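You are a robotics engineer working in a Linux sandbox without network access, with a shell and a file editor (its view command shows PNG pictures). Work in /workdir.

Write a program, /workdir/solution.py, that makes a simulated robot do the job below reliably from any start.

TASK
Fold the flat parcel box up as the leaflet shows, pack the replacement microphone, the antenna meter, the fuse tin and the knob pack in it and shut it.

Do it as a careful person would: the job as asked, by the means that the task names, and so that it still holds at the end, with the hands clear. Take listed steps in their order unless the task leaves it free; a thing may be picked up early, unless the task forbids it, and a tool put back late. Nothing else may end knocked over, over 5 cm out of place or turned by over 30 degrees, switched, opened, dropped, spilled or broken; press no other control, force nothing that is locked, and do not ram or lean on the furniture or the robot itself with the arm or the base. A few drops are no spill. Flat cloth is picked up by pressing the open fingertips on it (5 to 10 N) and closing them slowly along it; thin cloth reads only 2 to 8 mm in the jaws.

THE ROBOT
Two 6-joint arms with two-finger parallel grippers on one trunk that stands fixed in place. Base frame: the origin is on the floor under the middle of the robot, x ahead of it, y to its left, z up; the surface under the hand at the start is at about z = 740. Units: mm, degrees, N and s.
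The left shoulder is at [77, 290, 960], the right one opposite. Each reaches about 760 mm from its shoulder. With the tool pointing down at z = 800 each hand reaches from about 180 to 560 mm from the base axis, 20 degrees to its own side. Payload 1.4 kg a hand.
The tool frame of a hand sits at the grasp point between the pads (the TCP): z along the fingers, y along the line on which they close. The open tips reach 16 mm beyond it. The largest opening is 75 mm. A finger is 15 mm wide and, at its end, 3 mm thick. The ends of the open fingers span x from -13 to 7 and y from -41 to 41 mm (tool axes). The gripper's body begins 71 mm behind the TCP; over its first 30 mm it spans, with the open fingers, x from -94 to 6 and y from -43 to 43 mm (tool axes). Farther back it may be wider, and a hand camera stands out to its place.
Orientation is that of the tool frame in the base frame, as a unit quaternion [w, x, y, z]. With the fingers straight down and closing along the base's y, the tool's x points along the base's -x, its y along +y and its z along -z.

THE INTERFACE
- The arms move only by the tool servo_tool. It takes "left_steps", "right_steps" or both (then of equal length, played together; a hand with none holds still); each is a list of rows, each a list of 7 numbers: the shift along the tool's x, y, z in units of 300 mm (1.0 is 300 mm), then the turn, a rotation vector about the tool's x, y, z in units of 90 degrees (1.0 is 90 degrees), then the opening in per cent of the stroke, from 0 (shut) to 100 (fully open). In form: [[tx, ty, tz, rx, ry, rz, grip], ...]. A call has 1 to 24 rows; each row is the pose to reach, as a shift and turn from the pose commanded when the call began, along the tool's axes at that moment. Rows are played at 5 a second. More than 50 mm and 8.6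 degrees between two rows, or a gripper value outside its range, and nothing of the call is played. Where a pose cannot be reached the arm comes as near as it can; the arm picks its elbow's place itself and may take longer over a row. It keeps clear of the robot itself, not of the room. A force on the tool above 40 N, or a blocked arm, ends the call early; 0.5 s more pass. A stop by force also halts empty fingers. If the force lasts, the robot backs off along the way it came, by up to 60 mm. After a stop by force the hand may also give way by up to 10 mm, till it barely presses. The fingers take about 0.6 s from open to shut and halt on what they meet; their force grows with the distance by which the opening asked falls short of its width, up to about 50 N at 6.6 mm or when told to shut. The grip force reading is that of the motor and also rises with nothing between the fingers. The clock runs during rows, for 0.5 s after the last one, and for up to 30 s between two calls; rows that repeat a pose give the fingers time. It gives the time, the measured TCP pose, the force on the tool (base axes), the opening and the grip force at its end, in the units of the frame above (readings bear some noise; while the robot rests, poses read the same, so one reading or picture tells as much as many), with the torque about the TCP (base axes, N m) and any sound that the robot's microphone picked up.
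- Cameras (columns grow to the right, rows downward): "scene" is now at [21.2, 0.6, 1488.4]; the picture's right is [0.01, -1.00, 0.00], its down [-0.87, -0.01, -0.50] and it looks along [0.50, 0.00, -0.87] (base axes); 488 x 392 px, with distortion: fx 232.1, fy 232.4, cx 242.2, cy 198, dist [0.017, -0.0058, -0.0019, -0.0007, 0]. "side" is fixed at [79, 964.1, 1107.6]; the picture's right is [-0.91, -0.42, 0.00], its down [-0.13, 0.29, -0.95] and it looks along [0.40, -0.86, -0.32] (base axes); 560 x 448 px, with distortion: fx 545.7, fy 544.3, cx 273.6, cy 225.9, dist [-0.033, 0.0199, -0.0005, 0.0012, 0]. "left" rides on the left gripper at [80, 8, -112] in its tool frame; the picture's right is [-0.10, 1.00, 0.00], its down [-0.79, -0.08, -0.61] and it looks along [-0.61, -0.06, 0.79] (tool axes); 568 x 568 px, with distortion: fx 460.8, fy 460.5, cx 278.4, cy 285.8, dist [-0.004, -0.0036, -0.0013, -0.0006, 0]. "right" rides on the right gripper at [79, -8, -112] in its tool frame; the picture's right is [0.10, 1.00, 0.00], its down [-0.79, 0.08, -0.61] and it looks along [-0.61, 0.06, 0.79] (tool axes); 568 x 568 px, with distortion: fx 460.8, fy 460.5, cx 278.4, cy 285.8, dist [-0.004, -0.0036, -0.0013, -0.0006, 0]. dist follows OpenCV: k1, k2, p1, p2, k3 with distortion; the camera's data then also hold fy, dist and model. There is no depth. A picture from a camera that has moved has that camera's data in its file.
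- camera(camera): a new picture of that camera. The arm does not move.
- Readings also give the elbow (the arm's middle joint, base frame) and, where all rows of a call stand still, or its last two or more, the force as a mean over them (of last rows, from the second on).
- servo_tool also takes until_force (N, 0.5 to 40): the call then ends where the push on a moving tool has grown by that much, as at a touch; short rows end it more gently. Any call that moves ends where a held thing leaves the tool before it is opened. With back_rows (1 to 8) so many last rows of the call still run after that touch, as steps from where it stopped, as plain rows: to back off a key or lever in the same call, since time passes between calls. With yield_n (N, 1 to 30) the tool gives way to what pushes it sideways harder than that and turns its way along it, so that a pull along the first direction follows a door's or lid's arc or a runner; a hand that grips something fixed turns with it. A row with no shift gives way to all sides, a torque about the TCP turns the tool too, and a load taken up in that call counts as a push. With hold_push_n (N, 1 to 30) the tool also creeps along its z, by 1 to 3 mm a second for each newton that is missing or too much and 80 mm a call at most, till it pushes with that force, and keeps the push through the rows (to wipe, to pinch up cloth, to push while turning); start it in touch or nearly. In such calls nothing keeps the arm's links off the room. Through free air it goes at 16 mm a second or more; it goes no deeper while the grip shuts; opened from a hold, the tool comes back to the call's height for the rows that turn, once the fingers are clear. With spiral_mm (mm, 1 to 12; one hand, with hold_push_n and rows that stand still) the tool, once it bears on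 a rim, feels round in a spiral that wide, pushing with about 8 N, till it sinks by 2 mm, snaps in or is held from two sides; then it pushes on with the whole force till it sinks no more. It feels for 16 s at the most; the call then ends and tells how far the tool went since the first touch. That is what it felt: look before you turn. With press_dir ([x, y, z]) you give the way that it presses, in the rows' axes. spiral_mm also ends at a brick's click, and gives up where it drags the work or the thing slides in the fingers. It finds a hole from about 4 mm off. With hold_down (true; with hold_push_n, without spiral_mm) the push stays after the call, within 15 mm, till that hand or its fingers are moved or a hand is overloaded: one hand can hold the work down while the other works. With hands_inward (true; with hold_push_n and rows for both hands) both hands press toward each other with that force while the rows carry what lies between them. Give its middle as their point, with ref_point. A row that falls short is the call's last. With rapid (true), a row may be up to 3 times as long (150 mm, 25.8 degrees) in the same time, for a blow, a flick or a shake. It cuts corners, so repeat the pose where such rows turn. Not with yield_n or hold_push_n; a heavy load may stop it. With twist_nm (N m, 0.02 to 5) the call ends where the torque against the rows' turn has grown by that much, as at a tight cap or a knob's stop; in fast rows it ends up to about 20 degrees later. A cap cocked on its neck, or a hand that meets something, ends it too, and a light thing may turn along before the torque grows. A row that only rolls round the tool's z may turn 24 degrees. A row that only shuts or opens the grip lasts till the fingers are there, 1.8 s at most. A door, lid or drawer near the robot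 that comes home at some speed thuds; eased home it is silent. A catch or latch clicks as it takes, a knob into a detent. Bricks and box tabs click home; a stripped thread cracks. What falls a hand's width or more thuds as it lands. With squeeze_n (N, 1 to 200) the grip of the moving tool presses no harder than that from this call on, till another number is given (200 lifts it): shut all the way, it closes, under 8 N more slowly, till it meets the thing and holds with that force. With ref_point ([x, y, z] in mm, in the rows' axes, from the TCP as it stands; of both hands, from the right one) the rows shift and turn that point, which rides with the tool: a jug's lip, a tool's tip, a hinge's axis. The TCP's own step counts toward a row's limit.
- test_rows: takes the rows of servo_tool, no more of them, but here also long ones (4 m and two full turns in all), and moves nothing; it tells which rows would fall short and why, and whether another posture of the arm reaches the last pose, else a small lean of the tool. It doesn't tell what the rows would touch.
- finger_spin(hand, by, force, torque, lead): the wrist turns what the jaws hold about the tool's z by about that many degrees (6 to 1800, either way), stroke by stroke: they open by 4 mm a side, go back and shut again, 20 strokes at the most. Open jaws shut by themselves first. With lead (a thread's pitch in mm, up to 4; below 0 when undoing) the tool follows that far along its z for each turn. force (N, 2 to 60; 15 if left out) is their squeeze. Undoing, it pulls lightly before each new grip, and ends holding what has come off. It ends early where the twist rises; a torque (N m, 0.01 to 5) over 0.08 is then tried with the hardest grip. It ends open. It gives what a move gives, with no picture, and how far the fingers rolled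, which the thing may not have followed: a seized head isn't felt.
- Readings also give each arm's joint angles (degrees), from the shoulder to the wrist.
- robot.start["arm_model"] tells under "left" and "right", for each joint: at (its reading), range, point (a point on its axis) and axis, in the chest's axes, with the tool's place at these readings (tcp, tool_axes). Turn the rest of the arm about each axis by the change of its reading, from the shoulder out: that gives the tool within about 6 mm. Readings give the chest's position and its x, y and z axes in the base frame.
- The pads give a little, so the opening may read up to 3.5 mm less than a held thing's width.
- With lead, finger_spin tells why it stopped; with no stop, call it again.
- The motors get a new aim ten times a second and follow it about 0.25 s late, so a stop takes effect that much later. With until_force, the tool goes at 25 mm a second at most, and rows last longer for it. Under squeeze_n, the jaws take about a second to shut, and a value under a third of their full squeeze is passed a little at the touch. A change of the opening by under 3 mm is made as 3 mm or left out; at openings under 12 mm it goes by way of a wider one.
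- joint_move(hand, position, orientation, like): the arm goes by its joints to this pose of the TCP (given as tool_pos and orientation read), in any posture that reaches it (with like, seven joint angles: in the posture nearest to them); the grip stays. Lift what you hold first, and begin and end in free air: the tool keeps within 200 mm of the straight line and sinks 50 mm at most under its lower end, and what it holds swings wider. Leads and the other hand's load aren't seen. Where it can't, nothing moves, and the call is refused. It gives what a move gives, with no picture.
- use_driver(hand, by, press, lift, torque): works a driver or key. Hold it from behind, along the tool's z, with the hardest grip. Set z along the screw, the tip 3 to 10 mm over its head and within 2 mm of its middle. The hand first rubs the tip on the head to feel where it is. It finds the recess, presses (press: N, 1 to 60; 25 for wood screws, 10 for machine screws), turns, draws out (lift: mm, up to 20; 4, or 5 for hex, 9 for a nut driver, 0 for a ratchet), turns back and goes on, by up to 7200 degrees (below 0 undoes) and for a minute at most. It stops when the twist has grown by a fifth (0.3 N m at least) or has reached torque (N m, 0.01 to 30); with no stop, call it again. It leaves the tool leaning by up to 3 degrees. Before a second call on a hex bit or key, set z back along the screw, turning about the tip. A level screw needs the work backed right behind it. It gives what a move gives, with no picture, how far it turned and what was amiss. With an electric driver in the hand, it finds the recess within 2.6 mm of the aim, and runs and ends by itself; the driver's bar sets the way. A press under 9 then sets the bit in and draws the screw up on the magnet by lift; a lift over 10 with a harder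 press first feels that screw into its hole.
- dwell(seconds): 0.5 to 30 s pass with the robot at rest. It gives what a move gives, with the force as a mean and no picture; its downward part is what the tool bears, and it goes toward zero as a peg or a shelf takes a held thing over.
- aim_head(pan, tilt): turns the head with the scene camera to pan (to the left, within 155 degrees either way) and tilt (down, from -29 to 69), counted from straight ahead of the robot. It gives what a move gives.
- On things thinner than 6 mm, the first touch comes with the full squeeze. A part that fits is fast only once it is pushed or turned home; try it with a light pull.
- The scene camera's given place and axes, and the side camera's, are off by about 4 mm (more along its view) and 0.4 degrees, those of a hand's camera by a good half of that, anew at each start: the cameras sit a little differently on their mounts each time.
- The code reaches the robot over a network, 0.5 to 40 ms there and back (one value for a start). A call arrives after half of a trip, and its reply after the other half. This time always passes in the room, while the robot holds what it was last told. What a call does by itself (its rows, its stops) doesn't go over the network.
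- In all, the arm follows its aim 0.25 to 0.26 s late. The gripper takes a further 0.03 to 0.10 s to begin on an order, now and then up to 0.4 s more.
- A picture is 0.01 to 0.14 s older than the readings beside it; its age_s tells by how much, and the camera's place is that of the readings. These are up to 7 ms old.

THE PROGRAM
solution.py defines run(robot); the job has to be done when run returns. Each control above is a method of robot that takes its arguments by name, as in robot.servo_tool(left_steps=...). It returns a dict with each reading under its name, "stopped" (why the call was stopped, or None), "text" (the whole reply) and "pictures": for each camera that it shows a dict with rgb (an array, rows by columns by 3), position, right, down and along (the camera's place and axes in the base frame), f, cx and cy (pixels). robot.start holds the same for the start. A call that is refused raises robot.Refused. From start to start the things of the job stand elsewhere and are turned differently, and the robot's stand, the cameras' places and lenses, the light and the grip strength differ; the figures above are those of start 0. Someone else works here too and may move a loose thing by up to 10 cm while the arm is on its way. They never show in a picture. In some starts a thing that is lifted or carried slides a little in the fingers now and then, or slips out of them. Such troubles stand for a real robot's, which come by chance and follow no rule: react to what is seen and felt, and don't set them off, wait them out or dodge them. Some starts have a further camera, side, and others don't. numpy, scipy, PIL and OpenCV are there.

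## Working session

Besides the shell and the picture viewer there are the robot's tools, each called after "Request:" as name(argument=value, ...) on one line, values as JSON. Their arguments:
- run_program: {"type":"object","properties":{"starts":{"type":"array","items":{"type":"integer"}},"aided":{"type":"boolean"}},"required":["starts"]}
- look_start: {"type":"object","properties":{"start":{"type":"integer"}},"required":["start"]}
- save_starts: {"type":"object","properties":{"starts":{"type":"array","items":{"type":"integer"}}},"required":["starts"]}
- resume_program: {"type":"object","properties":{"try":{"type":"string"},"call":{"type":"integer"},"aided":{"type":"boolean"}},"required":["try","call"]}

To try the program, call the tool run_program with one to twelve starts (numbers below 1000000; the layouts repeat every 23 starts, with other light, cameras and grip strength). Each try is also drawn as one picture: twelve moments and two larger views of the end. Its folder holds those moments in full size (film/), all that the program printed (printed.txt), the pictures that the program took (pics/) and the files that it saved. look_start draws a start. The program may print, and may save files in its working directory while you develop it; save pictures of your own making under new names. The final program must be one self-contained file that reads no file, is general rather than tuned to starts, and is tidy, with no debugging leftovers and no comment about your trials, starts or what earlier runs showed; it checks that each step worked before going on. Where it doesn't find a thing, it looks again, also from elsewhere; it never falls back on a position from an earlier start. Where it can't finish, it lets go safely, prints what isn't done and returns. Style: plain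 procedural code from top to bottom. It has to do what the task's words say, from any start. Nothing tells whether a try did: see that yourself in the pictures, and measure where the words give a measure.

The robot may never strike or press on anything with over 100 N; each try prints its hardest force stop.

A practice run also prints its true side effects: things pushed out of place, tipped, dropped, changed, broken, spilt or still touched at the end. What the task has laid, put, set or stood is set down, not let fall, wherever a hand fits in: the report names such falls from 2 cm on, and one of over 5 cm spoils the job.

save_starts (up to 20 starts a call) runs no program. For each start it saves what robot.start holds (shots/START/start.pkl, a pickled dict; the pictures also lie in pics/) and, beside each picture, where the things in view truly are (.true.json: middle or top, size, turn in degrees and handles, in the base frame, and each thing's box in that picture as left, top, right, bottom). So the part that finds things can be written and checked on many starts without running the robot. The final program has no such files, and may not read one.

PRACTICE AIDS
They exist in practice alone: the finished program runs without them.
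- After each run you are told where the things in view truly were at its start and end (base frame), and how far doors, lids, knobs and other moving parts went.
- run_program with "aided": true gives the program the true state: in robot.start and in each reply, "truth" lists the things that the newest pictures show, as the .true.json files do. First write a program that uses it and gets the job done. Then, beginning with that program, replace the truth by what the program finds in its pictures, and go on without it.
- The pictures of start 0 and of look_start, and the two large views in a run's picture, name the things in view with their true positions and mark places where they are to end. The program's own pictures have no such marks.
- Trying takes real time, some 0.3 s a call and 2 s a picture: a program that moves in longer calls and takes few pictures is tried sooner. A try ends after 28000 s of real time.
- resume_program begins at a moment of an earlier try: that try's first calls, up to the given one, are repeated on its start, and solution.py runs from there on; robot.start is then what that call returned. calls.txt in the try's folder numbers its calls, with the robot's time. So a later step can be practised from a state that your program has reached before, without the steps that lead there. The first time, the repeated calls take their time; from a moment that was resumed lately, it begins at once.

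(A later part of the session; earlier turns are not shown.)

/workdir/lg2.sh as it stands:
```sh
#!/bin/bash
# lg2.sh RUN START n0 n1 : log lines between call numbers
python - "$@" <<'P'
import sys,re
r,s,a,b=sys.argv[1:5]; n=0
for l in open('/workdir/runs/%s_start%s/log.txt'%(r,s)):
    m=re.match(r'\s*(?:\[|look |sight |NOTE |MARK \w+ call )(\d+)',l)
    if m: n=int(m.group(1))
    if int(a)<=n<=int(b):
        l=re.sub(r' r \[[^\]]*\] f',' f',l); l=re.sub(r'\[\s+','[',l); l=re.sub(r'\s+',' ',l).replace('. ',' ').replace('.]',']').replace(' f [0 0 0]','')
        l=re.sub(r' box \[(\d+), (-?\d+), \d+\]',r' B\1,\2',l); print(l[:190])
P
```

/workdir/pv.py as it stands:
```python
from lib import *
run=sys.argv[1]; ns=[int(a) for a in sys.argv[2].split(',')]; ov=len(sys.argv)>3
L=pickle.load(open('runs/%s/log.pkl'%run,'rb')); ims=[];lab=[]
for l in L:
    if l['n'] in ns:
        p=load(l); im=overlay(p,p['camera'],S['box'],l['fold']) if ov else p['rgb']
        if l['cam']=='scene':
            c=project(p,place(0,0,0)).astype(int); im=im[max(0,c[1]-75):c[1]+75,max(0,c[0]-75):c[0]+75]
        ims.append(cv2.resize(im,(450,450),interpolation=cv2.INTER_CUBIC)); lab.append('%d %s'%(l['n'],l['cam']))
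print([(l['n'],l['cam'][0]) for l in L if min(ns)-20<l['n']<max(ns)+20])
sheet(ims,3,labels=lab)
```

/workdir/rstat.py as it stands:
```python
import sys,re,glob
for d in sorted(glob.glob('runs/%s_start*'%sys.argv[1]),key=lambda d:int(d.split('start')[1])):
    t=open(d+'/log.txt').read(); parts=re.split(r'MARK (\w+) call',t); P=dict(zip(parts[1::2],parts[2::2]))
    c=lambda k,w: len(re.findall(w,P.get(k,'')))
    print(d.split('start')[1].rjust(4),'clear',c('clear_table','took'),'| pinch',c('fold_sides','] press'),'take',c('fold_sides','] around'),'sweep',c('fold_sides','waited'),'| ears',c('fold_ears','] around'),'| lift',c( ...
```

```bash
cd /workdir; python rstat.py 061 | cut -c1-140; for s in 8 9; do echo "== $s"; n=$(grep -n 'Traceback' runs/061_start$s/log.txt | head -1 | cut -d: -f1); ./lg2.sh 061 $s 590 660 | grep -v 'File\|\^\|^ *$' | tail -32 | head -24 | cut -c1-175; done
```

```text
   8 clear 0 | pinch 4 take 1 sweep 2 | ears 4 | lift 1 crease 1 roll 1 sq 2 | flap 2 grabs 3 | pack 0 | stops 0 1 2 | FAILED in fold_lid: G
   9 clear 0 | pinch 6 take 1 sweep 2 | ears 4 | lift 1 crease 1 roll 1 sq 2 | flap 2 grabs 3 | pack 0 | stops 0 1 3 | FAILED in fold_lid: G
  10 clear 0 | pinch 4 take 1 sweep 2 | ears 4 | lift 1 crease 4 roll 0 sq 0 | flap 0 grabs 0 | pack 0 | stops 1 1 0 | FAILED in fold_front:
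  11 clear 4 | pinch 4 take 2 sweep 2 | ears 4 | lift 1 crease 1 roll 1 sq 2 | flap 4 grabs 2 | pack 0 | stops 0 0 1 | FAILED in fold_lid: G
  12 clear 0 | pinch 4 take 1 sweep 2 | ears 4 | lift 1 crease 1 roll 1 sq 2 | flap 2 grabs 5 | pack 0 | stops 0 1 2 | DONE BW=88 FW=89? IW=
  13 clear 2 | pinch 4 take 1 sweep 2 | ears 4 | lift 1 crease 1 roll 1 sq 2 | flap 2 grabs 3 | pack 0 | stops 0 1 3 | FAILED in fold_lid: G
  14 clear 3 | pinch 8 take 1 sweep 2 | ears 4 | lift 1 crease 1 roll 1 sq 2 | flap 2 grabs 6 | pack 5 | stops 0 1 0 | DONE BW=62? FW=89 IW=
  15 clear 2 | pinch 4 take 1 sweep 2 | ears 4 | lift 1 crease 1 roll 1 sq 2 | flap 2 grabs 3 | pack 0 | stops 0 1 1 | FAILED in fold_lid: G
  17 clear 2 | pinch 4 take 1 sweep 2 | ears 4 | lift 1 crease 4 roll 0 sq 0 | flap 0 grabs 0 | pack 0 | stops 0 1 0 | FAILED in fold_front:
  19 clear 0 | pinch 4 take 2 sweep 2 | ears 4 | lift 1 crease 1 roll 1 sq 2 | flap 2 grabs 5 | pack 0 | stops 0 0 1 | DONE BW=90 FW=89? IW=
  20 clear 2 | pinch 4 take 1 sweep 2 | ears 4 | lift 1 crease 1 roll 1 sq 2 | flap 2 grabs 5 | pack 11 | stops 0 1 1 | DONE BW=89 FW=89? IW
  22 clear 3 | pinch 4 take 1 sweep 2 | ears 4 | lift 1 crease 1 roll 1 sq 2 | flap 2 grabs 5 | pack 7 | stops 0 2 0 | DONE BW=89 FW=89? IW=
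== 8
 look 597 left moved [-0.2 -3 -0 ] share 0.87 n 160 err [15.2 2.4 0.6] back 43/45 u1.6 s0.8 lid 29/27 u1.6 s0.8 
[606] around l [-132.2 158.5 143.1] e [0.8 0.8 -1.2] op 67.0 0.1 B392,66 26 0 
[607] gripped l [-131.4 159.7 140.8] e [1.6 2.1 -3.5] op 2.5 18.8 L=29 B392,66 26 0 
[611] wing l [-59.2 107 159.2] e [-5.6 5 -2 ] op 2.5 19.1 LLW=153 L=27 LF=-26 B392,67 26 1 
 look 616 left moved [-1.8 -0.8 -0.8] share 0.84 n 156 err [13.1 0.9 0.1] NW 88/89 u0.6 s0.9 back 43/43 u3.8 s0.7 lid 25/28 u5.0 s0.7 
 look 617 scene moved [-0.9 -2.1 1.3] share 0.52 n 154 err [14.9 34.9 79.4] 
 look 617 scene moved [2.5 0.2 -9.4] share 0.72 n 199 err [18.4 37.2 68.6] 
 look 618 left moved [-9.7 -11.4 -1.9] share 0.32 n 87 err [8.7 25.8 66.7] NW 93/89 u27.1 s0.1 back 56/43 u1.4 s0.3 lid 17/28 u1.7 s0.4 
 look 618 left moved [-10.3 -24 2.1] share 0.29 n 83 err [8.1 13.1 70.7] NW 89/89 u9.9 s0.2 back 55/43 u1.7 s0.2 lid 23/28 u2.1 s0.3 
 look 622 left moved [-6.5 -7.6 -0.4] share 0.35 n 20 err [11.9 29.6 68.2] NW 87/89 u38.3 s0.1 back 57/47 u5.6 s0.4 lid 38/20 u6.6 s0.4 
 look 622 left moved [19.2 -34.9 -1.1] share 0.26 n 57 err [37.6 2.3 67.6] NW 88/89 u38.3 s0.0 back 44/47 u2.6 s0.2 lid 23/20 u3.1 s0.2 
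 NOTE 623 None [('left hand out of reach, approached as far as the arm can', 'row 5 (row 5: the arm would meet the other arm; short by 4.0 mm and 4.0 degrees)')] 
 look 627 left moved [3.5 -8.1 0 ] share 0.39 n 24 err [21.6 29.1 68.6] NW 87/89 u38.3 s0.8 back 61/44 u5.6 s0.4 lid 29/22 u6.2 s0.4 
 look 627 left moved [8.9 -17.3 14.5] share 0.45 n 85 err [27.1 19.9 83.1] NW 92/89 u13.7 s0.0 back 49/44 u2.0 s0.3 lid 28/22 u2.0 s0.3 
 look 630 left moved [1.1 7.1 -0.4] share 0.09 n 15 err [19.3 44.3 68.2] NW 87/89 u9.4 s0.1 back 56/44 u6.3 s0.1 lid 31/22 u6.5 s0.1 
 look 630 left moved [5.7 -35.2 2.7] share 0.25 n 26 err [23.8 2 71.3] NW 86/89 u9.3 s0.3 back 59/44 u5.8 s0.2 lid 34/22 u6.9 s0.2 
 NOTE 631 None [('left hand out of reach, approached as far as the arm can', 'row 5 (row 5: the arm would meet the other arm; short by 4.0 mm and 3.0 degrees)')] 
 anchor refused it found no way there; nothing moved 
 look 637 left moved [6.9 13.1 -0.1] share 0.51 n 24 err [25.1 50.3 68.5] NW 91/89 u37.7 s0.9 back 64/44 u6.2 s0.5 lid 35/22 u6.3 s0.5 
 look 637 left moved [7 20.4 -0.1] share 0.68 n 34 err [25.2 57.6 68.4] NW 90/89 u35.9 s1.0 back 61/44 u7.1 s0.7 lid 37/22 u7.2 s0.7 
 look 641 left moved [-1.3 3 -0.4] share 0.45 n 21 err [23.9 60.6 68 ] NW 88/89 u37.7 s1.0 back 62/44 u5.3 s0.4 lid 40/27 u5.8 s0.4 
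 look 641 left moved [-12.4 -4.7 5.2] share 0.10 n 23 err [12.9 52.9 73.6] NW 94/89 u20.3 s0.0 back 43/44 u3.3 s0.1 lid 25/27 u3.3 s0.1 
 look 644 scene moved [-6.3 -42.8 5.7] share 0.55 n 208 err [18.9 14.7 74.2] NW 106/89 u3.3 s0.6 back 41/34 u2.4 s0.5 lid 31/22 u2.5 s0.5 
Traceback (most recent call last): 
== 9
[605] carried r [-16.7 -72.1 37.8] e [-2.4 -1 -5.1] f [0 0 -12] op 8.9 35.6 BW=43 L=26? LF=14? B404,72 27 0 
 look 613 left moved [0.2 -1.2 -0.2] share 1.00 n 67 err [1.2 -3.3 -0.3] back 45/45 u2.0 s1.0 lid 26/25 u2.3 s1.0 
[617] around l [-133.4 157.3 144.4] e [-0.4 0.7 -1.7] op 67.7 0.2 B404,72 27 0 
[618] gripped l [-133.5 158.1 143.6] e [-0.5 1.5 -2.5] op 2.3 22.5 B404,72 27 0 
[622] wing l [-58.2 103.7 158.6] e [-4.6 1.6 -2.5] op 2.6 22.4 IW=95 LLW=152 LF=-26 WT=84 B404,72 27 1 
 look 627 left moved [-4.5 -0.7 0.8] share 0.55 n 66 err [-3.7 -4 0.3] NW 71/88 u5.7 s0.3 back 45/43 u2.3 s0.4 lid 26/27 u2.5 s0.4 
 look 627 left moved [-5 0.4 0.8] share 0.58 n 65 err [-4.3 -2.9 0.4] NW 87/88 u32.0 s0.3 back 45/43 u2.8 s0.5 lid 25/27 u3.0 s0.4 
 look 628 scene moved [2.7 -2.2 1.7] share 0.52 n 153 err [-1.7 33.8 80.1] 
 look 628 scene moved [-7.5 4.6 6.4] share 0.55 n 177 err [-11.9 40.6 84.7] 
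 look 629 left moved [9.6 -10.5 2.9] share 0.26 n 54 err [-2.4 30.1 87.6] NW 88/88 u37.0 s0.4 back 63/43 u2.4 s0.3 lid 36/27 u2.6 s0.3 
 look 629 left moved [-13.6 -31.2 6 ] share 0.18 n 48 err [-25.5 9.4 90.7] NW 91/88 u38.3 s0.0 back 72/43 u3.6 s0.1 lid 37/27 u5.4 s0.1 
 look 632 left moved [-1.9 -6.3 3.2] share 0.64 n 30 err [-13.8 34.3 87.9] NW 89/88 u38.3 s0.5 back 61/43 u5.7 s0.6 lid 41/25 u6.4 s0.6 
 NOTE 633 None [('left hand out of reach, approached as far as the arm can', 'row 2 (row 2: the arm would meet the other arm; short by 5.0 mm and 2.0 degrees)'), ('the left fo
 anchor refused it found no way there; nothing moved 
 NOTE 634 None [('the left forearm leant on something, up to 6 N', '')] 
 NOTE 635 None [('the left forearm leant on something, up to 4 N', '')] 
 look 639 left moved [15 -11.3 1.4] share 0.75 n 123 err [1.2 23.2 89.4] NW 91/88 u38.3 s0.0 back 43/43 u2.4 s0.5 lid 38/25 u2.1 s0.5 
 anchor refused it found no way there; nothing moved 
 NOTE 640 None [('left hand out of reach, approached as far as the arm can', 'row 1 (row 1: the arm would meet the other arm; short by 13.0 mm and 1.0 degrees)')] 
 anchor refused it found no way there; nothing moved 
 NOTE 644 None [('left hand out of reach, approached as far as the arm can', 'row 1 (row 1: the arm would meet the other arm; short by 3.0 mm and 1.0 degrees)')] 
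 anchor refused it found no way there; nothing moved 
 look 645 left moved [4.4 -0.2 0.1] share 0.74 n 123 err [5.6 23 89.5] NW 15/88 u2.7 s0.2 back 40/43 u2.4 s0.5 lid 40/38 u2.2 s0.5 
 anchor refused it found no way there; nothing moved 
```

```bash
cd /workdir && for s in 13 15 11; do echo "== $s"; grep -n 'scene' runs/061_start$s/log.txt | grep look | head -3 | cut -c1-140; done; for s in 10 17; do echo "== $s"; n=$(grep 'MARK lifted' runs/061_start$s/log.txt | awk '{print $4}'); ./lg2.sh 061 $s $n 660 | grep -v 'File\|\^\|^ *$\| crease r' | head -22 | cut -c1-175; done
```

```text
== 13
169:   look 710 scene moved [-2.4 -1.5  2.5] share 0.63 n 193 err [13.  42.9 81.2]
179:   look 730 scene moved [0.5 3.2 1.3] share 0.65 n 127 err [17.4 43.  86.8] NW 95/89 u37.5 s1.0 back 35/44 u3.9 s0.7 lid 40/43 u4.1 s0.7
== 15
184:   look 694 scene moved [-0.4 -4.8  0.8] share 0.54 n 160 err [ 5.6 38.2 78.5]
185:   look 694 scene moved [  6.8 -16.5  -3.9] share 0.67 n 186 err [12.7 26.4 73.8]
195:   look 709 scene moved [  4.8 -24.4  10.4] share 0.72 n 203 err [17.5  2.3 84.3] NW 88/90 u38.3 s0.0 back 41/38 u2.4 s0.6 lid 36/22 u2.
== 11
== 10
 look 413 right moved [-1.7 2 -0.4] share 0.78 n 300 err [2.5 -3.1 -0.1] front 31/30 u0.3 s0.6 
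MARK lifted call 413 t 648.6 
 look 417 left moved [-2.3 -3 0.1] share 0.93 n 179 err [0.2 -6.1 -0 ] 
[422] hold l [-3.1 60.4 3.5] e [-3.1 2.4 -1.5] f [0 0 -22] op 0.0 26.6 FW=30 IW=1 LS=86 WT=1 B397,182 0 0 ROOM 28 
 look 427 right moved [1.7 1.1 0.3] share 0.96 n 238 err [1.9 -5 0.3] front 31/30 u0.4 s1.0 
[433] around r [-24.8 -134.8 35.2] e [0.2 -0.4 0.1] op 34.1 0.0 B397,182 0 0 
[434] gripped r [-24 -135.9 34.9] e [1 -1.5 -0.3] op 2.6 24.7 B397,182 0 0 
[446] back r [-23.4 -118.2 53.4] e [1.6 -1.2 1.7] f [-0.3 2.5 -0.7] op 2.6 25.0 FW=46 IW=1 LFE=87 RS=85 WT=63 B397,182 0 0 ROOM 24 
 look 453 right moved [-0 0.9 -0.1] share 0.83 n 189 err [1.9 -4.1 0.2] front 44/17 u0.7 s0.7 inner -52/2 u1.1 s0.8 
 look 457 right moved [0.3 -1.3 -0.4] share 0.81 n 178 err [2.1 -5.4 -0.1] front 22/17 u2.0 s0.7 
 look 462 right moved [-0.2 -0.7 0.1] share 0.66 n 146 err [1.9 -6.1 0 ] front 48/17 u0.5 s0.4 
 look 466 right moved [0.9 1 -0.1] share 0.86 n 324 err [2.9 -5.1 -0.1] front 39/17 u0.4 s0.7 
[476] around r [-26.5 -127.7 41.5] e [-1.5 -1.5 -1.8] op 33.5 0.1 FW=11 WT=56 B397,182 0 0 
[477] gripped r [-26 -128.5 43.1] e [-1 -2.2 -0.2] op 0.0 44.3 B397,182 0 0 
 look 484 right moved [1.1 1 0.1] share 0.74 n 166 err [3.5 -4.1 -0 ] front 14/11 u1.9 s0.5 
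 look 487 right moved [-0.4 -0.7 0.1] share 0.66 n 135 err [3.1 -4.8 0.1] front 30/11 u0.7 s0.3 
 look 491 right moved [-0.8 -0.3 -0.1] share 0.82 n 302 err [2.4 -5.1 -0 ] front 37/11 u0.4 s0.5 
[500] around r [-26.6 -127.4 41.5] e [-1.6 -0.2 -0.6] op 34.3 0.0 B397,182 0 0 
[501] gripped r [-24.8 -125 43.7] e [0.2 2.3 1.6] op 0.0 29.9 B397,182 0 0 
 look 507 right moved [1.5 0.7 -0.1] share 0.78 n 175 err [3.8 -4.4 -0.1] front 14/11 u1.9 s0.6 
 look 510 right moved [-0.8 -1.1 0.2] share 0.66 n 134 err [3 -5.5 0.1] front 29/11 u0.7 s0.3 
 look 515 right moved [-0.5 -0.1 0 ] share 0.82 n 292 err [2.4 -5.6 0.1] front 37/11 u0.4 s0.5 
== 17
 look 459 right moved [1.1 -1.1 0.3] share 0.82 n 318 err [1.1 0.4 -0.4] front 32/31 u0.2 s0.6 
MARK lifted call 459 t 699.2 
 look 463 left moved [-1.5 -2.3 0.5] share 0.83 n 167 err [-0.3 -1.8 0.2] 
[468] hold l [-7.7 60 -0.1] e [-7.7 2 -3.3] f [0 0 -22] op 0.0 5.7 FW=30 IW=1 LS=85 WT=1 B403,175 1 0 ROOM 24 
 look 472 right moved [2.7 1.2 0.2] share 0.96 n 241 err [2.8 -0.6 0.4] front 31/31 u0.4 s1.0 
[475] around r [-24.5 -135.3 34.6] e [0.5 -0.7 -0.2] op 34.0 0.1 B403,175 1 0 
[476] gripped r [-25 -134.9 34.3] e [-0 -0.3 -0.5] op 2.6 28.5 FW=31 IW=0 WT=0 B403,175 1 0 
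[488] back r [-24.3 -117.4 52.7] e [0.7 -0.4 1 ] f [0 1.8 0.3] op 2.3 28.8 FW=46 IW=1 LFE=88 WT=62 B403,175 1 0 ROOM 26 
 look 498 right moved [-2.5 -0.4 -0.1] share 0.79 n 173 err [0.3 -1.2 0.3] front 43/17 u0.7 s0.6 inner -52/1 u1.2 s0.7 
 look 502 right moved [-0.4 2.2 -0.1] share 0.81 n 162 err [-0.1 1 0.2] front 21/17 u1.7 s0.7 
 look 505 right moved [2.5 0 0.1] share 0.66 n 135 err [2.3 1.2 0.3] front 46/17 u0.5 s0.4 
 look 509 right moved [-1 -0.8 -0.3] share 0.80 n 273 err [1.3 0.5 0 ] front 39/17 u0.4 s0.4 
[516] around r [-25.4 -125.2 44.7] e [-0.4 0.5 0.9] op 34.3 0.1 FW=14 WT=58 B403,175 1 0 
[517] gripped r [-25.3 -125.2 44 ] e [-0.3 0.5 0.1] op 0.0 27.4 B403,175 1 0 
 look 523 right moved [0.9 1.1 0.3] share 0.71 n 143 err [2.2 1.6 0.4] front 17/14 u1.7 s0.5 
 look 527 right moved [0 -1.7 -0.2] share 0.66 n 139 err [2.2 -0.1 0.2] front 41/14 u0.5 s0.4 
 look 531 right moved [-0.7 0.3 -0.1] share 0.80 n 264 err [1.5 0.1 0 ] front 39/14 u0.4 s0.4 
[538] around r [-24.8 -125 43.9] e [0.2 1.3 0.6] op 33.7 0.1 WT=56 B403,175 1 0 
[539] gripped r [-25.5 -127.1 40.9] e [-0.5 -0.8 -2.3] op 0.0 42.0 B403,175 1 0 
 look 545 right moved [0.6 1.4 0.4] share 0.71 n 142 err [2.1 1.6 0.4] front 17/14 u1.8 s0.5 
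 look 548 right moved [0.6 -1 -0.2] share 0.65 n 135 err [2.9 0.6 -0 ] front 39/14 u0.6 s0.4 
 look 552 right moved [-1.2 -0.4 -0 ] share 0.82 n 272 err [1.6 0.2 -0 ] front 38/14 u0.4 s0.5 
```

```bash
cd /workdir && n=$(grep 'MARK fold_lid' runs/061_start11/log.txt | awk '{print $4}'); ./lg2.sh 061 11 $n 800 | grep -v 'File\|\^\|^ *$' | cut -c1-165 | tail -42; echo; n=$(grep 'MARK shut_lid' runs/061_start14/log.txt | awk '{print $4}'); ./lg2.sh 061 14 $n 1300 | cut -c1-175
```

```text
MARK fold_lid call 617 t 931.9 
 look 626 right moved [-0.4 0.3 0.1] share 0.94 n 167 err [-3.7 0.1 0.3] 
[630] around r [-10.3 -76.6 40.8] e [-0.3 -0.8 -1.2] op 45.3 0.0 B390,173 1 0 ROOM 30 
[631] gripped r [-9.8 -75.6 41.7] e [0.2 0.2 -0.3] op 9.0 36.5 B390,172 1 0 
[635] carried r [-10.7 -78.1 38.8] e [-0.9 -2.4 -2.9] f [0 0 -12] op 9.0 37.0 B407,75 8 0 
 look 639 left moved [4.3 -0.8 0 ] share 0.89 n 85 err [-0.8 0.8 0.4] flap 0/0 u2.2 s0.9 
[648] press l [-10.9 285 4.3] e [-0.9 1.7 -1.1] f [0 0 -16] op 65.4 0.1 B407,75 8 0 
[650] sq l [-10.5 297.2 2.8] e [-0.5 6.3 -2.1] f [0 0 -16] op 43.8 8.5 B407,75 8 0 
[652] roll 44 l [-11.8 298.3 4.7] e [-1.8 -2.7 -15.9] f [0 0 -16] op 0.0 0.1 B407,75 8 0 
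 look 658 left moved [0.5 0 0.1] share 0.87 n 81 err [-0.5 1.1 0.4] flap -0/0 u2.2 s0.8 
[664] press l [-12.4 285.4 4.6] e [-2.4 2.1 -2.2] f [0 0 -20] op 65.1 0.1 B407,75 8 0 
[666] sq l [-11.3 300.7 2.6] e [-1.3 7.6 -3.4] f [0 0 -20] op 39.3 11.7 B407,75 8 0 
 look 672 left moved [-0.7 -0.3 -0 ] share 0.87 n 83 err [-1.2 0.9 0.3] flap -0/0 u2.2 s0.8 
[679] press l [-12.6 283.3 1.7] e [-2.6 0 -1.8] f [0 0 -20] op 65.7 0.2 B407,75 8 0 
[681] sq l [-11.9 287.4 2.2] e [-1.9 1.3 -1.2] f [0 0 -20] op 53.4 7.2 B407,75 8 0 
[683] roll 44 l [-12.2 290.7 4.1] e [-2.2 3.6 -1.2] f [0 0 -20] op 48.3 9.3 LF=47 B407,75 8 0 
 look 689 left moved [0.9 -0.2 0.1] share 0.74 n 71 err [-0.3 0.6 0.4] flap 17/17 u2.0 s0.6 
[698] press l [-15.4 284.2 3.2] e [-5.4 0.9 -0.6] f [0 0 -11] op 62.7 0.2 LF=17 B407,75 8 0 
[700] sq l [-15.3 289.5 3.1] e [-5.3 2.3 -0.6] f [0 0 -11] op 49.2 10.0 B407,75 8 0 
[702] roll 44 l [-15.9 290.1 5.5] e [-5.9 3.8 0.6] f [0 0 -11] op 46.2 11.2 LF=65 B407,75 8 0 
 look 708 left moved [-0.6 0 -0.1] share 0.81 n 79 err [-0.9 0.7 0.3] flap 34/34 u1.3 s0.7 
 look 712 left moved [-1.8 -3.6 -0.1] share 0.86 n 180 err [-2.7 -2.9 0.2] flap 34/33 u1.0 s0.6 
[718] around l [-12.2 310.2 24.4] e [2.8 0.6 0.8] op 45.0 0.1 LF=33 B407,75 8 0 
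[719] gripped l [-15 304.9 25.1] e [0 -4.7 1.6] op 2.4 22.3 L=1 LF=42 B407,75 8 0 
[725] back set l [-8.4 39.9 234.6] e [6.6 4.2 -1.6] f [0 -1.2 2 ] op 2.4 23.0 L=8 LF=4 B405,76 9 3 ROOM 9 
[726] lid l [-9.2 43.5 226 ] e [5.8 0.7 -9.2] f [-1 -0.9 -3.7] op 2.4 23.0 L=11 LF=6 B405,76 9 0 ROOM 9 
[727] lid l [-9.4 47.5 228.3] e [5.6 -3 -5.9] f [-1.8 -0.9 -2.3] op 2.4 22.8 L=9 LF=8 B405,76 9 0 ROOM 11 
[728] lid l [-9.1 58.5 229.3] e [5.9 -4.1 -1.8] f [-2.4 -0.7 -1.8] op 2.4 22.6 L=7 LF=13 B405,76 9 0 ROOM 16 
[729] lid l [-10.4 70.7 228.8] e [4.6 -0.2 3.2] f [-2.9 -0.7 -2.4] op 2.4 22.5 LF=19 B405,76 9 0 ROOM 24 
[730] lid l [-10.7 77.5 228.1] e [4.3 -0.1 7.7] f [-3.1 -0.4 -4.1] op 2.4 22.7 LF=21 B405,76 9 0 ROOM 28 
[731] lid l [-10.4 81.2 227.6] e [4.6 0.5 10.3] f [-3.4 -0.2 -6.4] op 2.4 22.6 B405,76 9 0 ROOM 32 
[732] lid l [-11.3 83 225.7] e [3.7 2.3 8.4] f [-3.6 -0.2 -8.2] op 2.4 22.6 L=12 B405,76 9 0 ROOM 32 
 look 740 left moved [5.1 2.1 0.8] share 0.99 n 249 err [5 -1.7 -0.1] back 39/39 u1.1 s1.0 lid 3/3 u1.3 s1.0 flap 20/20 u1.4 s1.0 
Traceback (most recent call last): 
<run_path>.GiveUp: the lid does not stay up 
FAILED in fold_lid: GiveUp('the lid does not stay up') BW=37 FW=89 IW=97 LBE=87 LFE=89 LS=88 L=4 LF=19 RBE=87 RFE=89 RS=88 WT=83 B405,76 9 1 

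MARK shut_lid call 1151 t 1680.8 
 look 1155 right moved [0.2 2.3 -0.4] share 0.94 n 111 err [0.8 -2 0.5] 
[1162] stop r [4 -82.8 51.4] e [4 -0.3 1.4] op 0.0 10.7 B374,61 -5 0 
[1173] raise l [0 69.5 85.1] e [0 3.3 0.6] f [0.7 -2.5 -2.6] op 0.0 7.9 BW=85 LBE=89 L=41 RBE=89 B374,62 -5 0 
[1179] lid l [13.6 25.4 116.1] e [13.6 25.1 0.1] f [0.4 -5.3 -2.8] op 0.0 7.8 BW=90 LBE=102 L=37 RBE=102 B383,47 -9 10 
 look 1183 right moved [-3.3 -0.6 -0 ] share 0.43 n 41 err [-3.5 40.4 1.8] lid 54/38 u2.3 s0.5 flap 61/58 u13.1 s0.5 
 look 1183 right moved [-4.9 -9 -2.1] share 0.43 n 43 err [-5.1 32 -0.2] lid 52/38 u2.4 s0.7 flap 60/58 u13.1 s0.7 
[1191] flap r [-0 -70.8 81.4] e [-0 -4.6 3.1] f [0.7 5.2 -2.8] op 0.0 11.0 BW=83 LBE=89? L=41 LF=147 RLW=85 B377,16 -5 0 
[1199] in l [9.5 4 113.2] e [9.5 15.3 20.9] f [1.1 -4 -4.3] op 0.0 7.8 BW=82 L=44 B378,15 -5 0 ROOM 34 
 look 1201 right moved [0.8 -1.9 -0.1] share 0.31 n 33 err [-7.1 61.8 4 ] lid 67/44 u1.6 s0.3 flap 129/88 u2.5 s0.4 
 look 1201 right moved [3.4 -10.1 0.2] share 0.48 n 42 err [-4.5 53.5 4.3] lid 57/44 u2.1 s0.5 flap 35/88 u4.1 s0.4 
[1202] down l [18.8 -18.1 113.2] e [18.8 0.8 29.7] f [1.9 -6.8 -9.7] op 0.0 7.7 BW=84 L=43 LF=87 RLW=81 B383,-5 -9 0 
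[1203] down l [24.1 -33.5 111.2] e [24.1 -13.2 36.3] f [1.5 -5.5 -10.6] op 0.0 7.7 LF=105 B388,-21 -9 0 
[1204] down l [23.3 -33.7 107.4] e [23.3 -12.9 37.7] f [1.4 -4.6 -11 ] op 0.0 8.1 BW=86 B388,-21 -9 0 
[1205] down l [23.3 -33.5 106.5] e [23.3 -12.5 40.3] f [1.5 -4.1 -11.2] op 0.0 7.5 L=41 LF=107 B388,-21 -9 0 
[1206] down l [23.6 -33.5 105.6] e [23.6 -12.5 39.4] f [1.5 -3.8 -11.3] op 0.0 7.3 RLW=76 B388,-21 -9 0 
 look 1211 left moved [1.3 1 0.1] share 0.09 n 3 err [-12.5 82 4.7] lid 59/43 u2.6 s0.1 
 look 1211 left moved [5.6 4.1 0.5] share 0.13 n 4 err [-8.1 85.1 5.1] lid 61/43 u3.9 s0.1 
 look 1212 scene moved [2.1 -1.9 3.1] share 0.89 n 213 err [1.9 -7.9 -1.3] 
 look 1213 left moved [5.9 -2.5 0 ] share 0.19 n 14 err [7.8 -10.4 -1.2] lid 62/43 u3.4 s0.2 
 look 1213 left moved [6.2 -40.2 0.6] share 0.24 n 27 err [8.1 -48 -0.7] lid 85/43 u3.7 s0.2 
 look 1217 left moved [-8.3 -5.6 3.1] share 0.74 n 139 err [2.8 -11.5 -3.4] lid 85/45 u1.0 s0.6 
[1217] shut l [-45.3 49.5 187.9] e [-0.5 -0.9 -0.7] op 74.9 0.3 BW=62 LBE=87 L=44 LF=90 RBE=88 RS=88? B379,-24 -4 0 
DONE BW=62? FW=89 IW=94 LBE=87? LFE=89 LLW=89 LS=89? L=24 LF=74 RBE=88? RFE=89 RLW=76 RS=88? WT=84 B379,-24 -4 0 
```

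```bash
cd /workdir && python pv.py 061_start14 1155,1183,1201,1211,1212,1217; n=$(grep 'MARK pack' runs/061_start14/log.txt | awk '{print $4}'); ./lg2.sh 061 14 $n 1151 | grep -v 'over r\|spot' | sed -e 's/ r \[[^]]*\] e \[[^]]*\]//' | cut -c1-130
```

```text
[(1148, 'r'), (1151, 's'), (1155, 'r'), (1183, 'r'), (1201, 'r'), (1211, 'l'), (1212, 's'), (1213, 'l'), (1217, 'l'), (1219, 's'), (1220, 's')]
MARK pack call 911 t 1382.0 
 sight 923 knob pack [524 -78 0] score 1.06 err [-5 -6 0] 
[927] around knob pack (180, 16, 0) op 64.0 0.1 IW=94 B393,70 5 0 
[928] took op 39.3 22.2 B393,70 5 0 
 look 936 right moved [1 0.2 0.3] share 0.87 n 103 err [1 -4 0.2] 
[944] down op 39.3 21.9 B393,70 5 0 
 sight 955 knob pack [444.1 41.5 3 ] score 1.14 err [2.1 -3.5 -1 ] 
 look 955 right moved [0.9 0.4 -0 ] share 0.82 n 113 err [1.9 -3.6 0.2] 
 sight 960 microphone [413 -110 182] score 0.86 err [-2 -3 1] 
[964] around microphone (0, 8, 0) op 71.9 0.1 B393,70 5 0 
[965] took op 46.5 21.8 B393,70 5 0 
 look 974 right moved [-0.1 1.1 0 ] share 0.89 n 125 err [1.8 -2.5 0.2] 
[981] down op 46.5 21.4 B393,70 5 0 
 sight 989 microphone [353.1 43.1 185 ] score 0.90 err [-0.9 -0.9 1 ] 
 look 989 right moved [-1.8 1.3 0.4] share 0.83 n 143 err [0 -1.2 0.6] 
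 sight 993 antenna meter [642.5 -94 337 ] score 0.52 err [-41.5 8 -1 ] 
 posture (86, 44, 22) True [642.5 -94 337 ] 0.52 
 posture (86, 22, 44) False [639.5 -104 159 ] 0.32 
 posture (86, 44, 22) False [676.5 -107 158 ] 0.57 
 sight 1000 antenna meter [674.5 -109 155 ] score 0.60 err [-9.5 -7 -3 ] 
 posture (86, 44, 22) True [674.5 -109 155 ] 0.6 
 posture (86, 22, 44) False [628.5 -100 166 ] 0.41 
 posture (86, 44, 22) False [669.5 -110 159 ] 0.62 
 sight 1003 antenna meter [669.5 -111 158 ] score 0.52 err [-14.5 -9 0 ] 
 posture (86, 44, 22) True [669.5 -111 158 ] 0.52 
 posture (86, 22, 44) False [709.5 -94 71 ] 0.32 
 posture (86, 44, 22) False [672.5 -113 158 ] 0.57 
[1007] around antenna meter (0, 45, -6) op 74.9 0.1 B393,70 5 0 
[1008] took op 43.9 21.8 B393,70 5 0 
[1024] down op 43.9 21.2 B393,70 5 0 
 sight 1034 antenna meter [596 -140 180] score 0.68 err [-9 -9 0] 
 sight 1037 antenna meter [600 -137 181] score 0.68 err [-5 -6 1] 
[1041] around antenna meter (0, 24, 0) op 68.3 0.1 B393,70 5 0 
[1042] took op 43.6 23.0 B393,70 5 0 
 look 1048 right moved [2.7 -2.4 -0.1] share 0.92 n 88 err [2.8 -3.6 0.5] 
[1054] down op 43.6 22.3 B393,70 5 0 
 sight 1062 antenna meter [428.7 99.1 184 ] score 0.62 err [2.7 -1.9 -1 ] 
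 look 1062 right moved [-1 0.5 0.5] share 0.89 n 132 err [1.8 -3.1 1 ] 
 sight 1066 fuse tin [603 -3 163] score 1.02 err [-3 -3 2] 
[1075] drag f [0 0 -5] op 0.0 10.5 BW=22 B393,70 5 0 
[1076] dragged f [-1.6 -1.2 -5 ] op 0.0 10.2 B393,70 5 0 
 sight 1091 fuse tin [604.5 -7 163 ] score 0.85 err [0.5 -5 1 ] 
 posture (58, 38, 18) False [604.5 -7 163 ] 0.85 
 posture (58, 18, 38) False [603.5 -11 156 ] 0.67 
[1100] drag f [0 0 -5] op 0.0 0.0 B393,70 5 0 
[1101] dragged f [-1.6 -1.2 -5 ] op 0.0 0.0 RS=91 B374,61 -5 0 
 sight 1118 fuse tin [590.5 -31 8 ] score 0.72 err [-2.5 -3 38 ] 
 posture (58, 38, 18) False [590.5 -31 8 ] 0.72 
 posture (58, 18, 38) False [586.5 -34 157 ] 1.0 
[1125] around fuse tin (14, 24, -12) op 74.6 0.0 B374,61 -5 0 
[1126] took op 17.5 22.0 B374,61 -5 0 
 look 1133 right moved [3.8 -5.1 -0.8] share 0.31 n 58 err [25 1 10] 
 look 1133 right moved [-23.8 -12.1 -7.1] share 0.66 n 109 err [-2.6 -6 3.7] 
[1139] down op 17.5 21.5 B374,61 -5 0 
 sight 1148 fuse tin [330.6 98.9 -1 ] score 1.13 err [0.6 -4.1 -4 ] 
 posture (58, 38, 18) False [350.6 109.9 -1 ] 0.72 
 posture (58, 18, 38) False [330.6 98.9 -1 ] 1.13 
 look 1148 right moved [3.3 1.7 -2.8] share 0.93 n 177 err [0.8 -4.3 0.9] 
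MARK shut_lid call 1151 t 1680.8 
```

View /workdir/v/a.png

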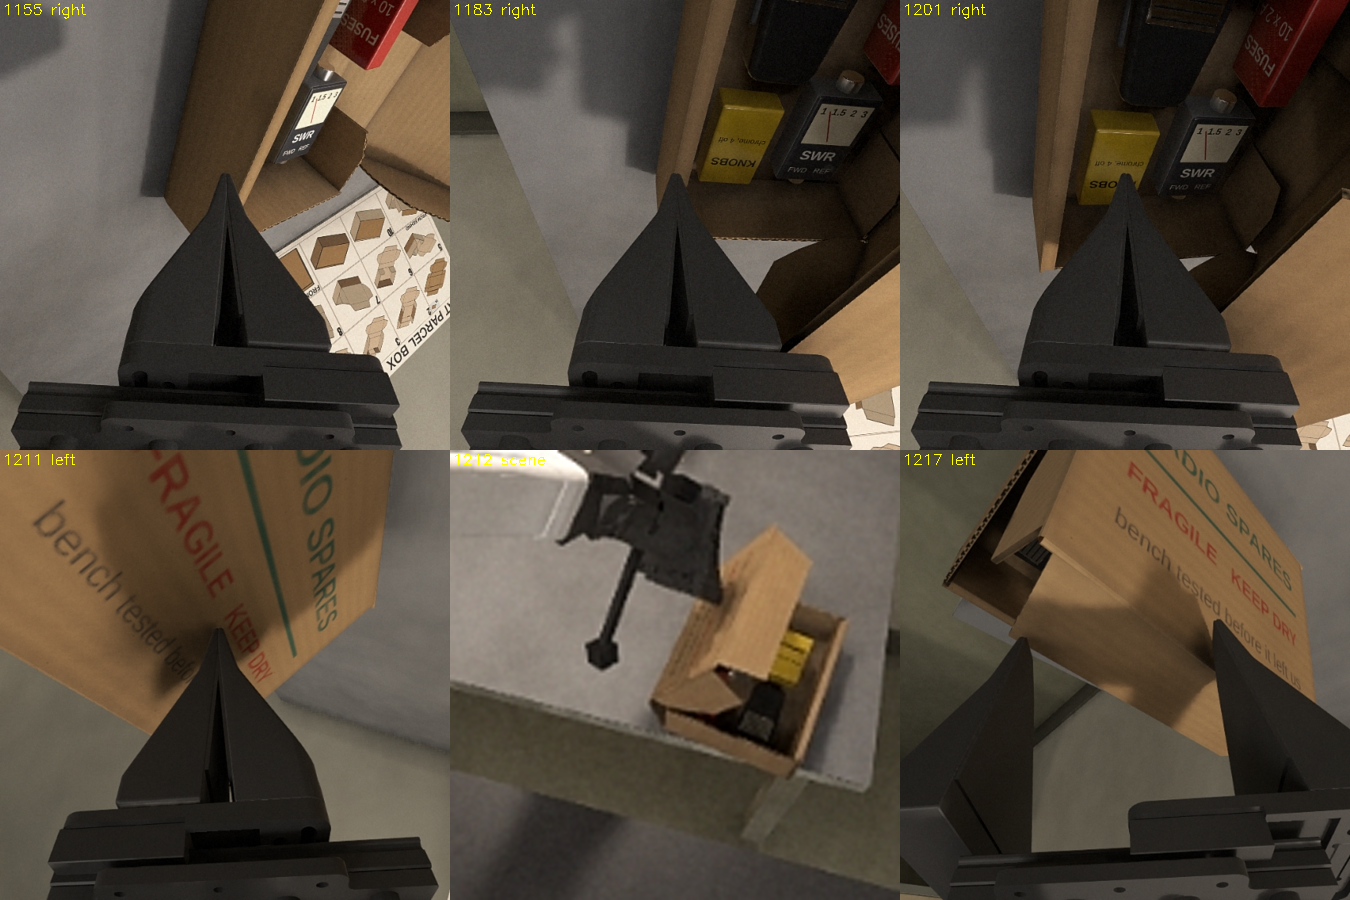

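```bash
cd /workdir; ls; wc -l src/*; cat mk.sh
```

```text
__pycache__
arm.py
cal1.py
cal2.py
cal3.py
cal_views.pkl
ck
dall.sh
dev
dry.py
ds.py
e1.py
e2.py
e3.py
e4.py
e5.py
e6.py
e7.py
e8.py
e9.py
ed.py
ends.py
fit7.pkl
geo.py
lg.sh
lg2.sh
lib.py
mk.sh
mont.py
off.py
old
pics
pv.py
rstat.py
runs
sh.py
shots
solution.py
src
start0
t1.py
t10.py
t11.py
t12.py
t13.py
t14.py
t15.py
t16.py
t17.py
t18.py
t19.py
t2.py
t20.py
t21.py
t22.py
t23.py
t24.py
t25.py
t26.py
t27.py
t28.py
t29.py
t3.py
t30.py
t31.py
t32.py
t33.py
t34.py
t35.py
t36.py
t37.py
t38.py
t39.py
t4.py
t40.py
t41.py
t42.py
t43.py
t44.py
t45.py
t46.py
t5.py
t6.py
t7.py
t8.py
t9.py
tab.py
v
x_lift.py
x_p.py
x_seat.py
x_t.py
x_u.py
   100 src/a_kin.py
   226 src/b_move.py
   307 src/c_see.py
   232 src/cc_track.py
   170 src/cd_things.py
   295 src/d_survey.py
   113 src/dbg.py
   445 src/e_fold.py
   184 src/f_lid.py
   298 src/g_items.py
    35 src/z_run.py
  2405 total
#!/bin/bash
cd /workdir; cat src/a_kin.py src/b_move.py src/c_see.py src/cc_track.py src/cd_things.py $(ls src/[d-z]_*.py) src/dbg.py "$@" > solution.py; python -m py_compile solution.py
```

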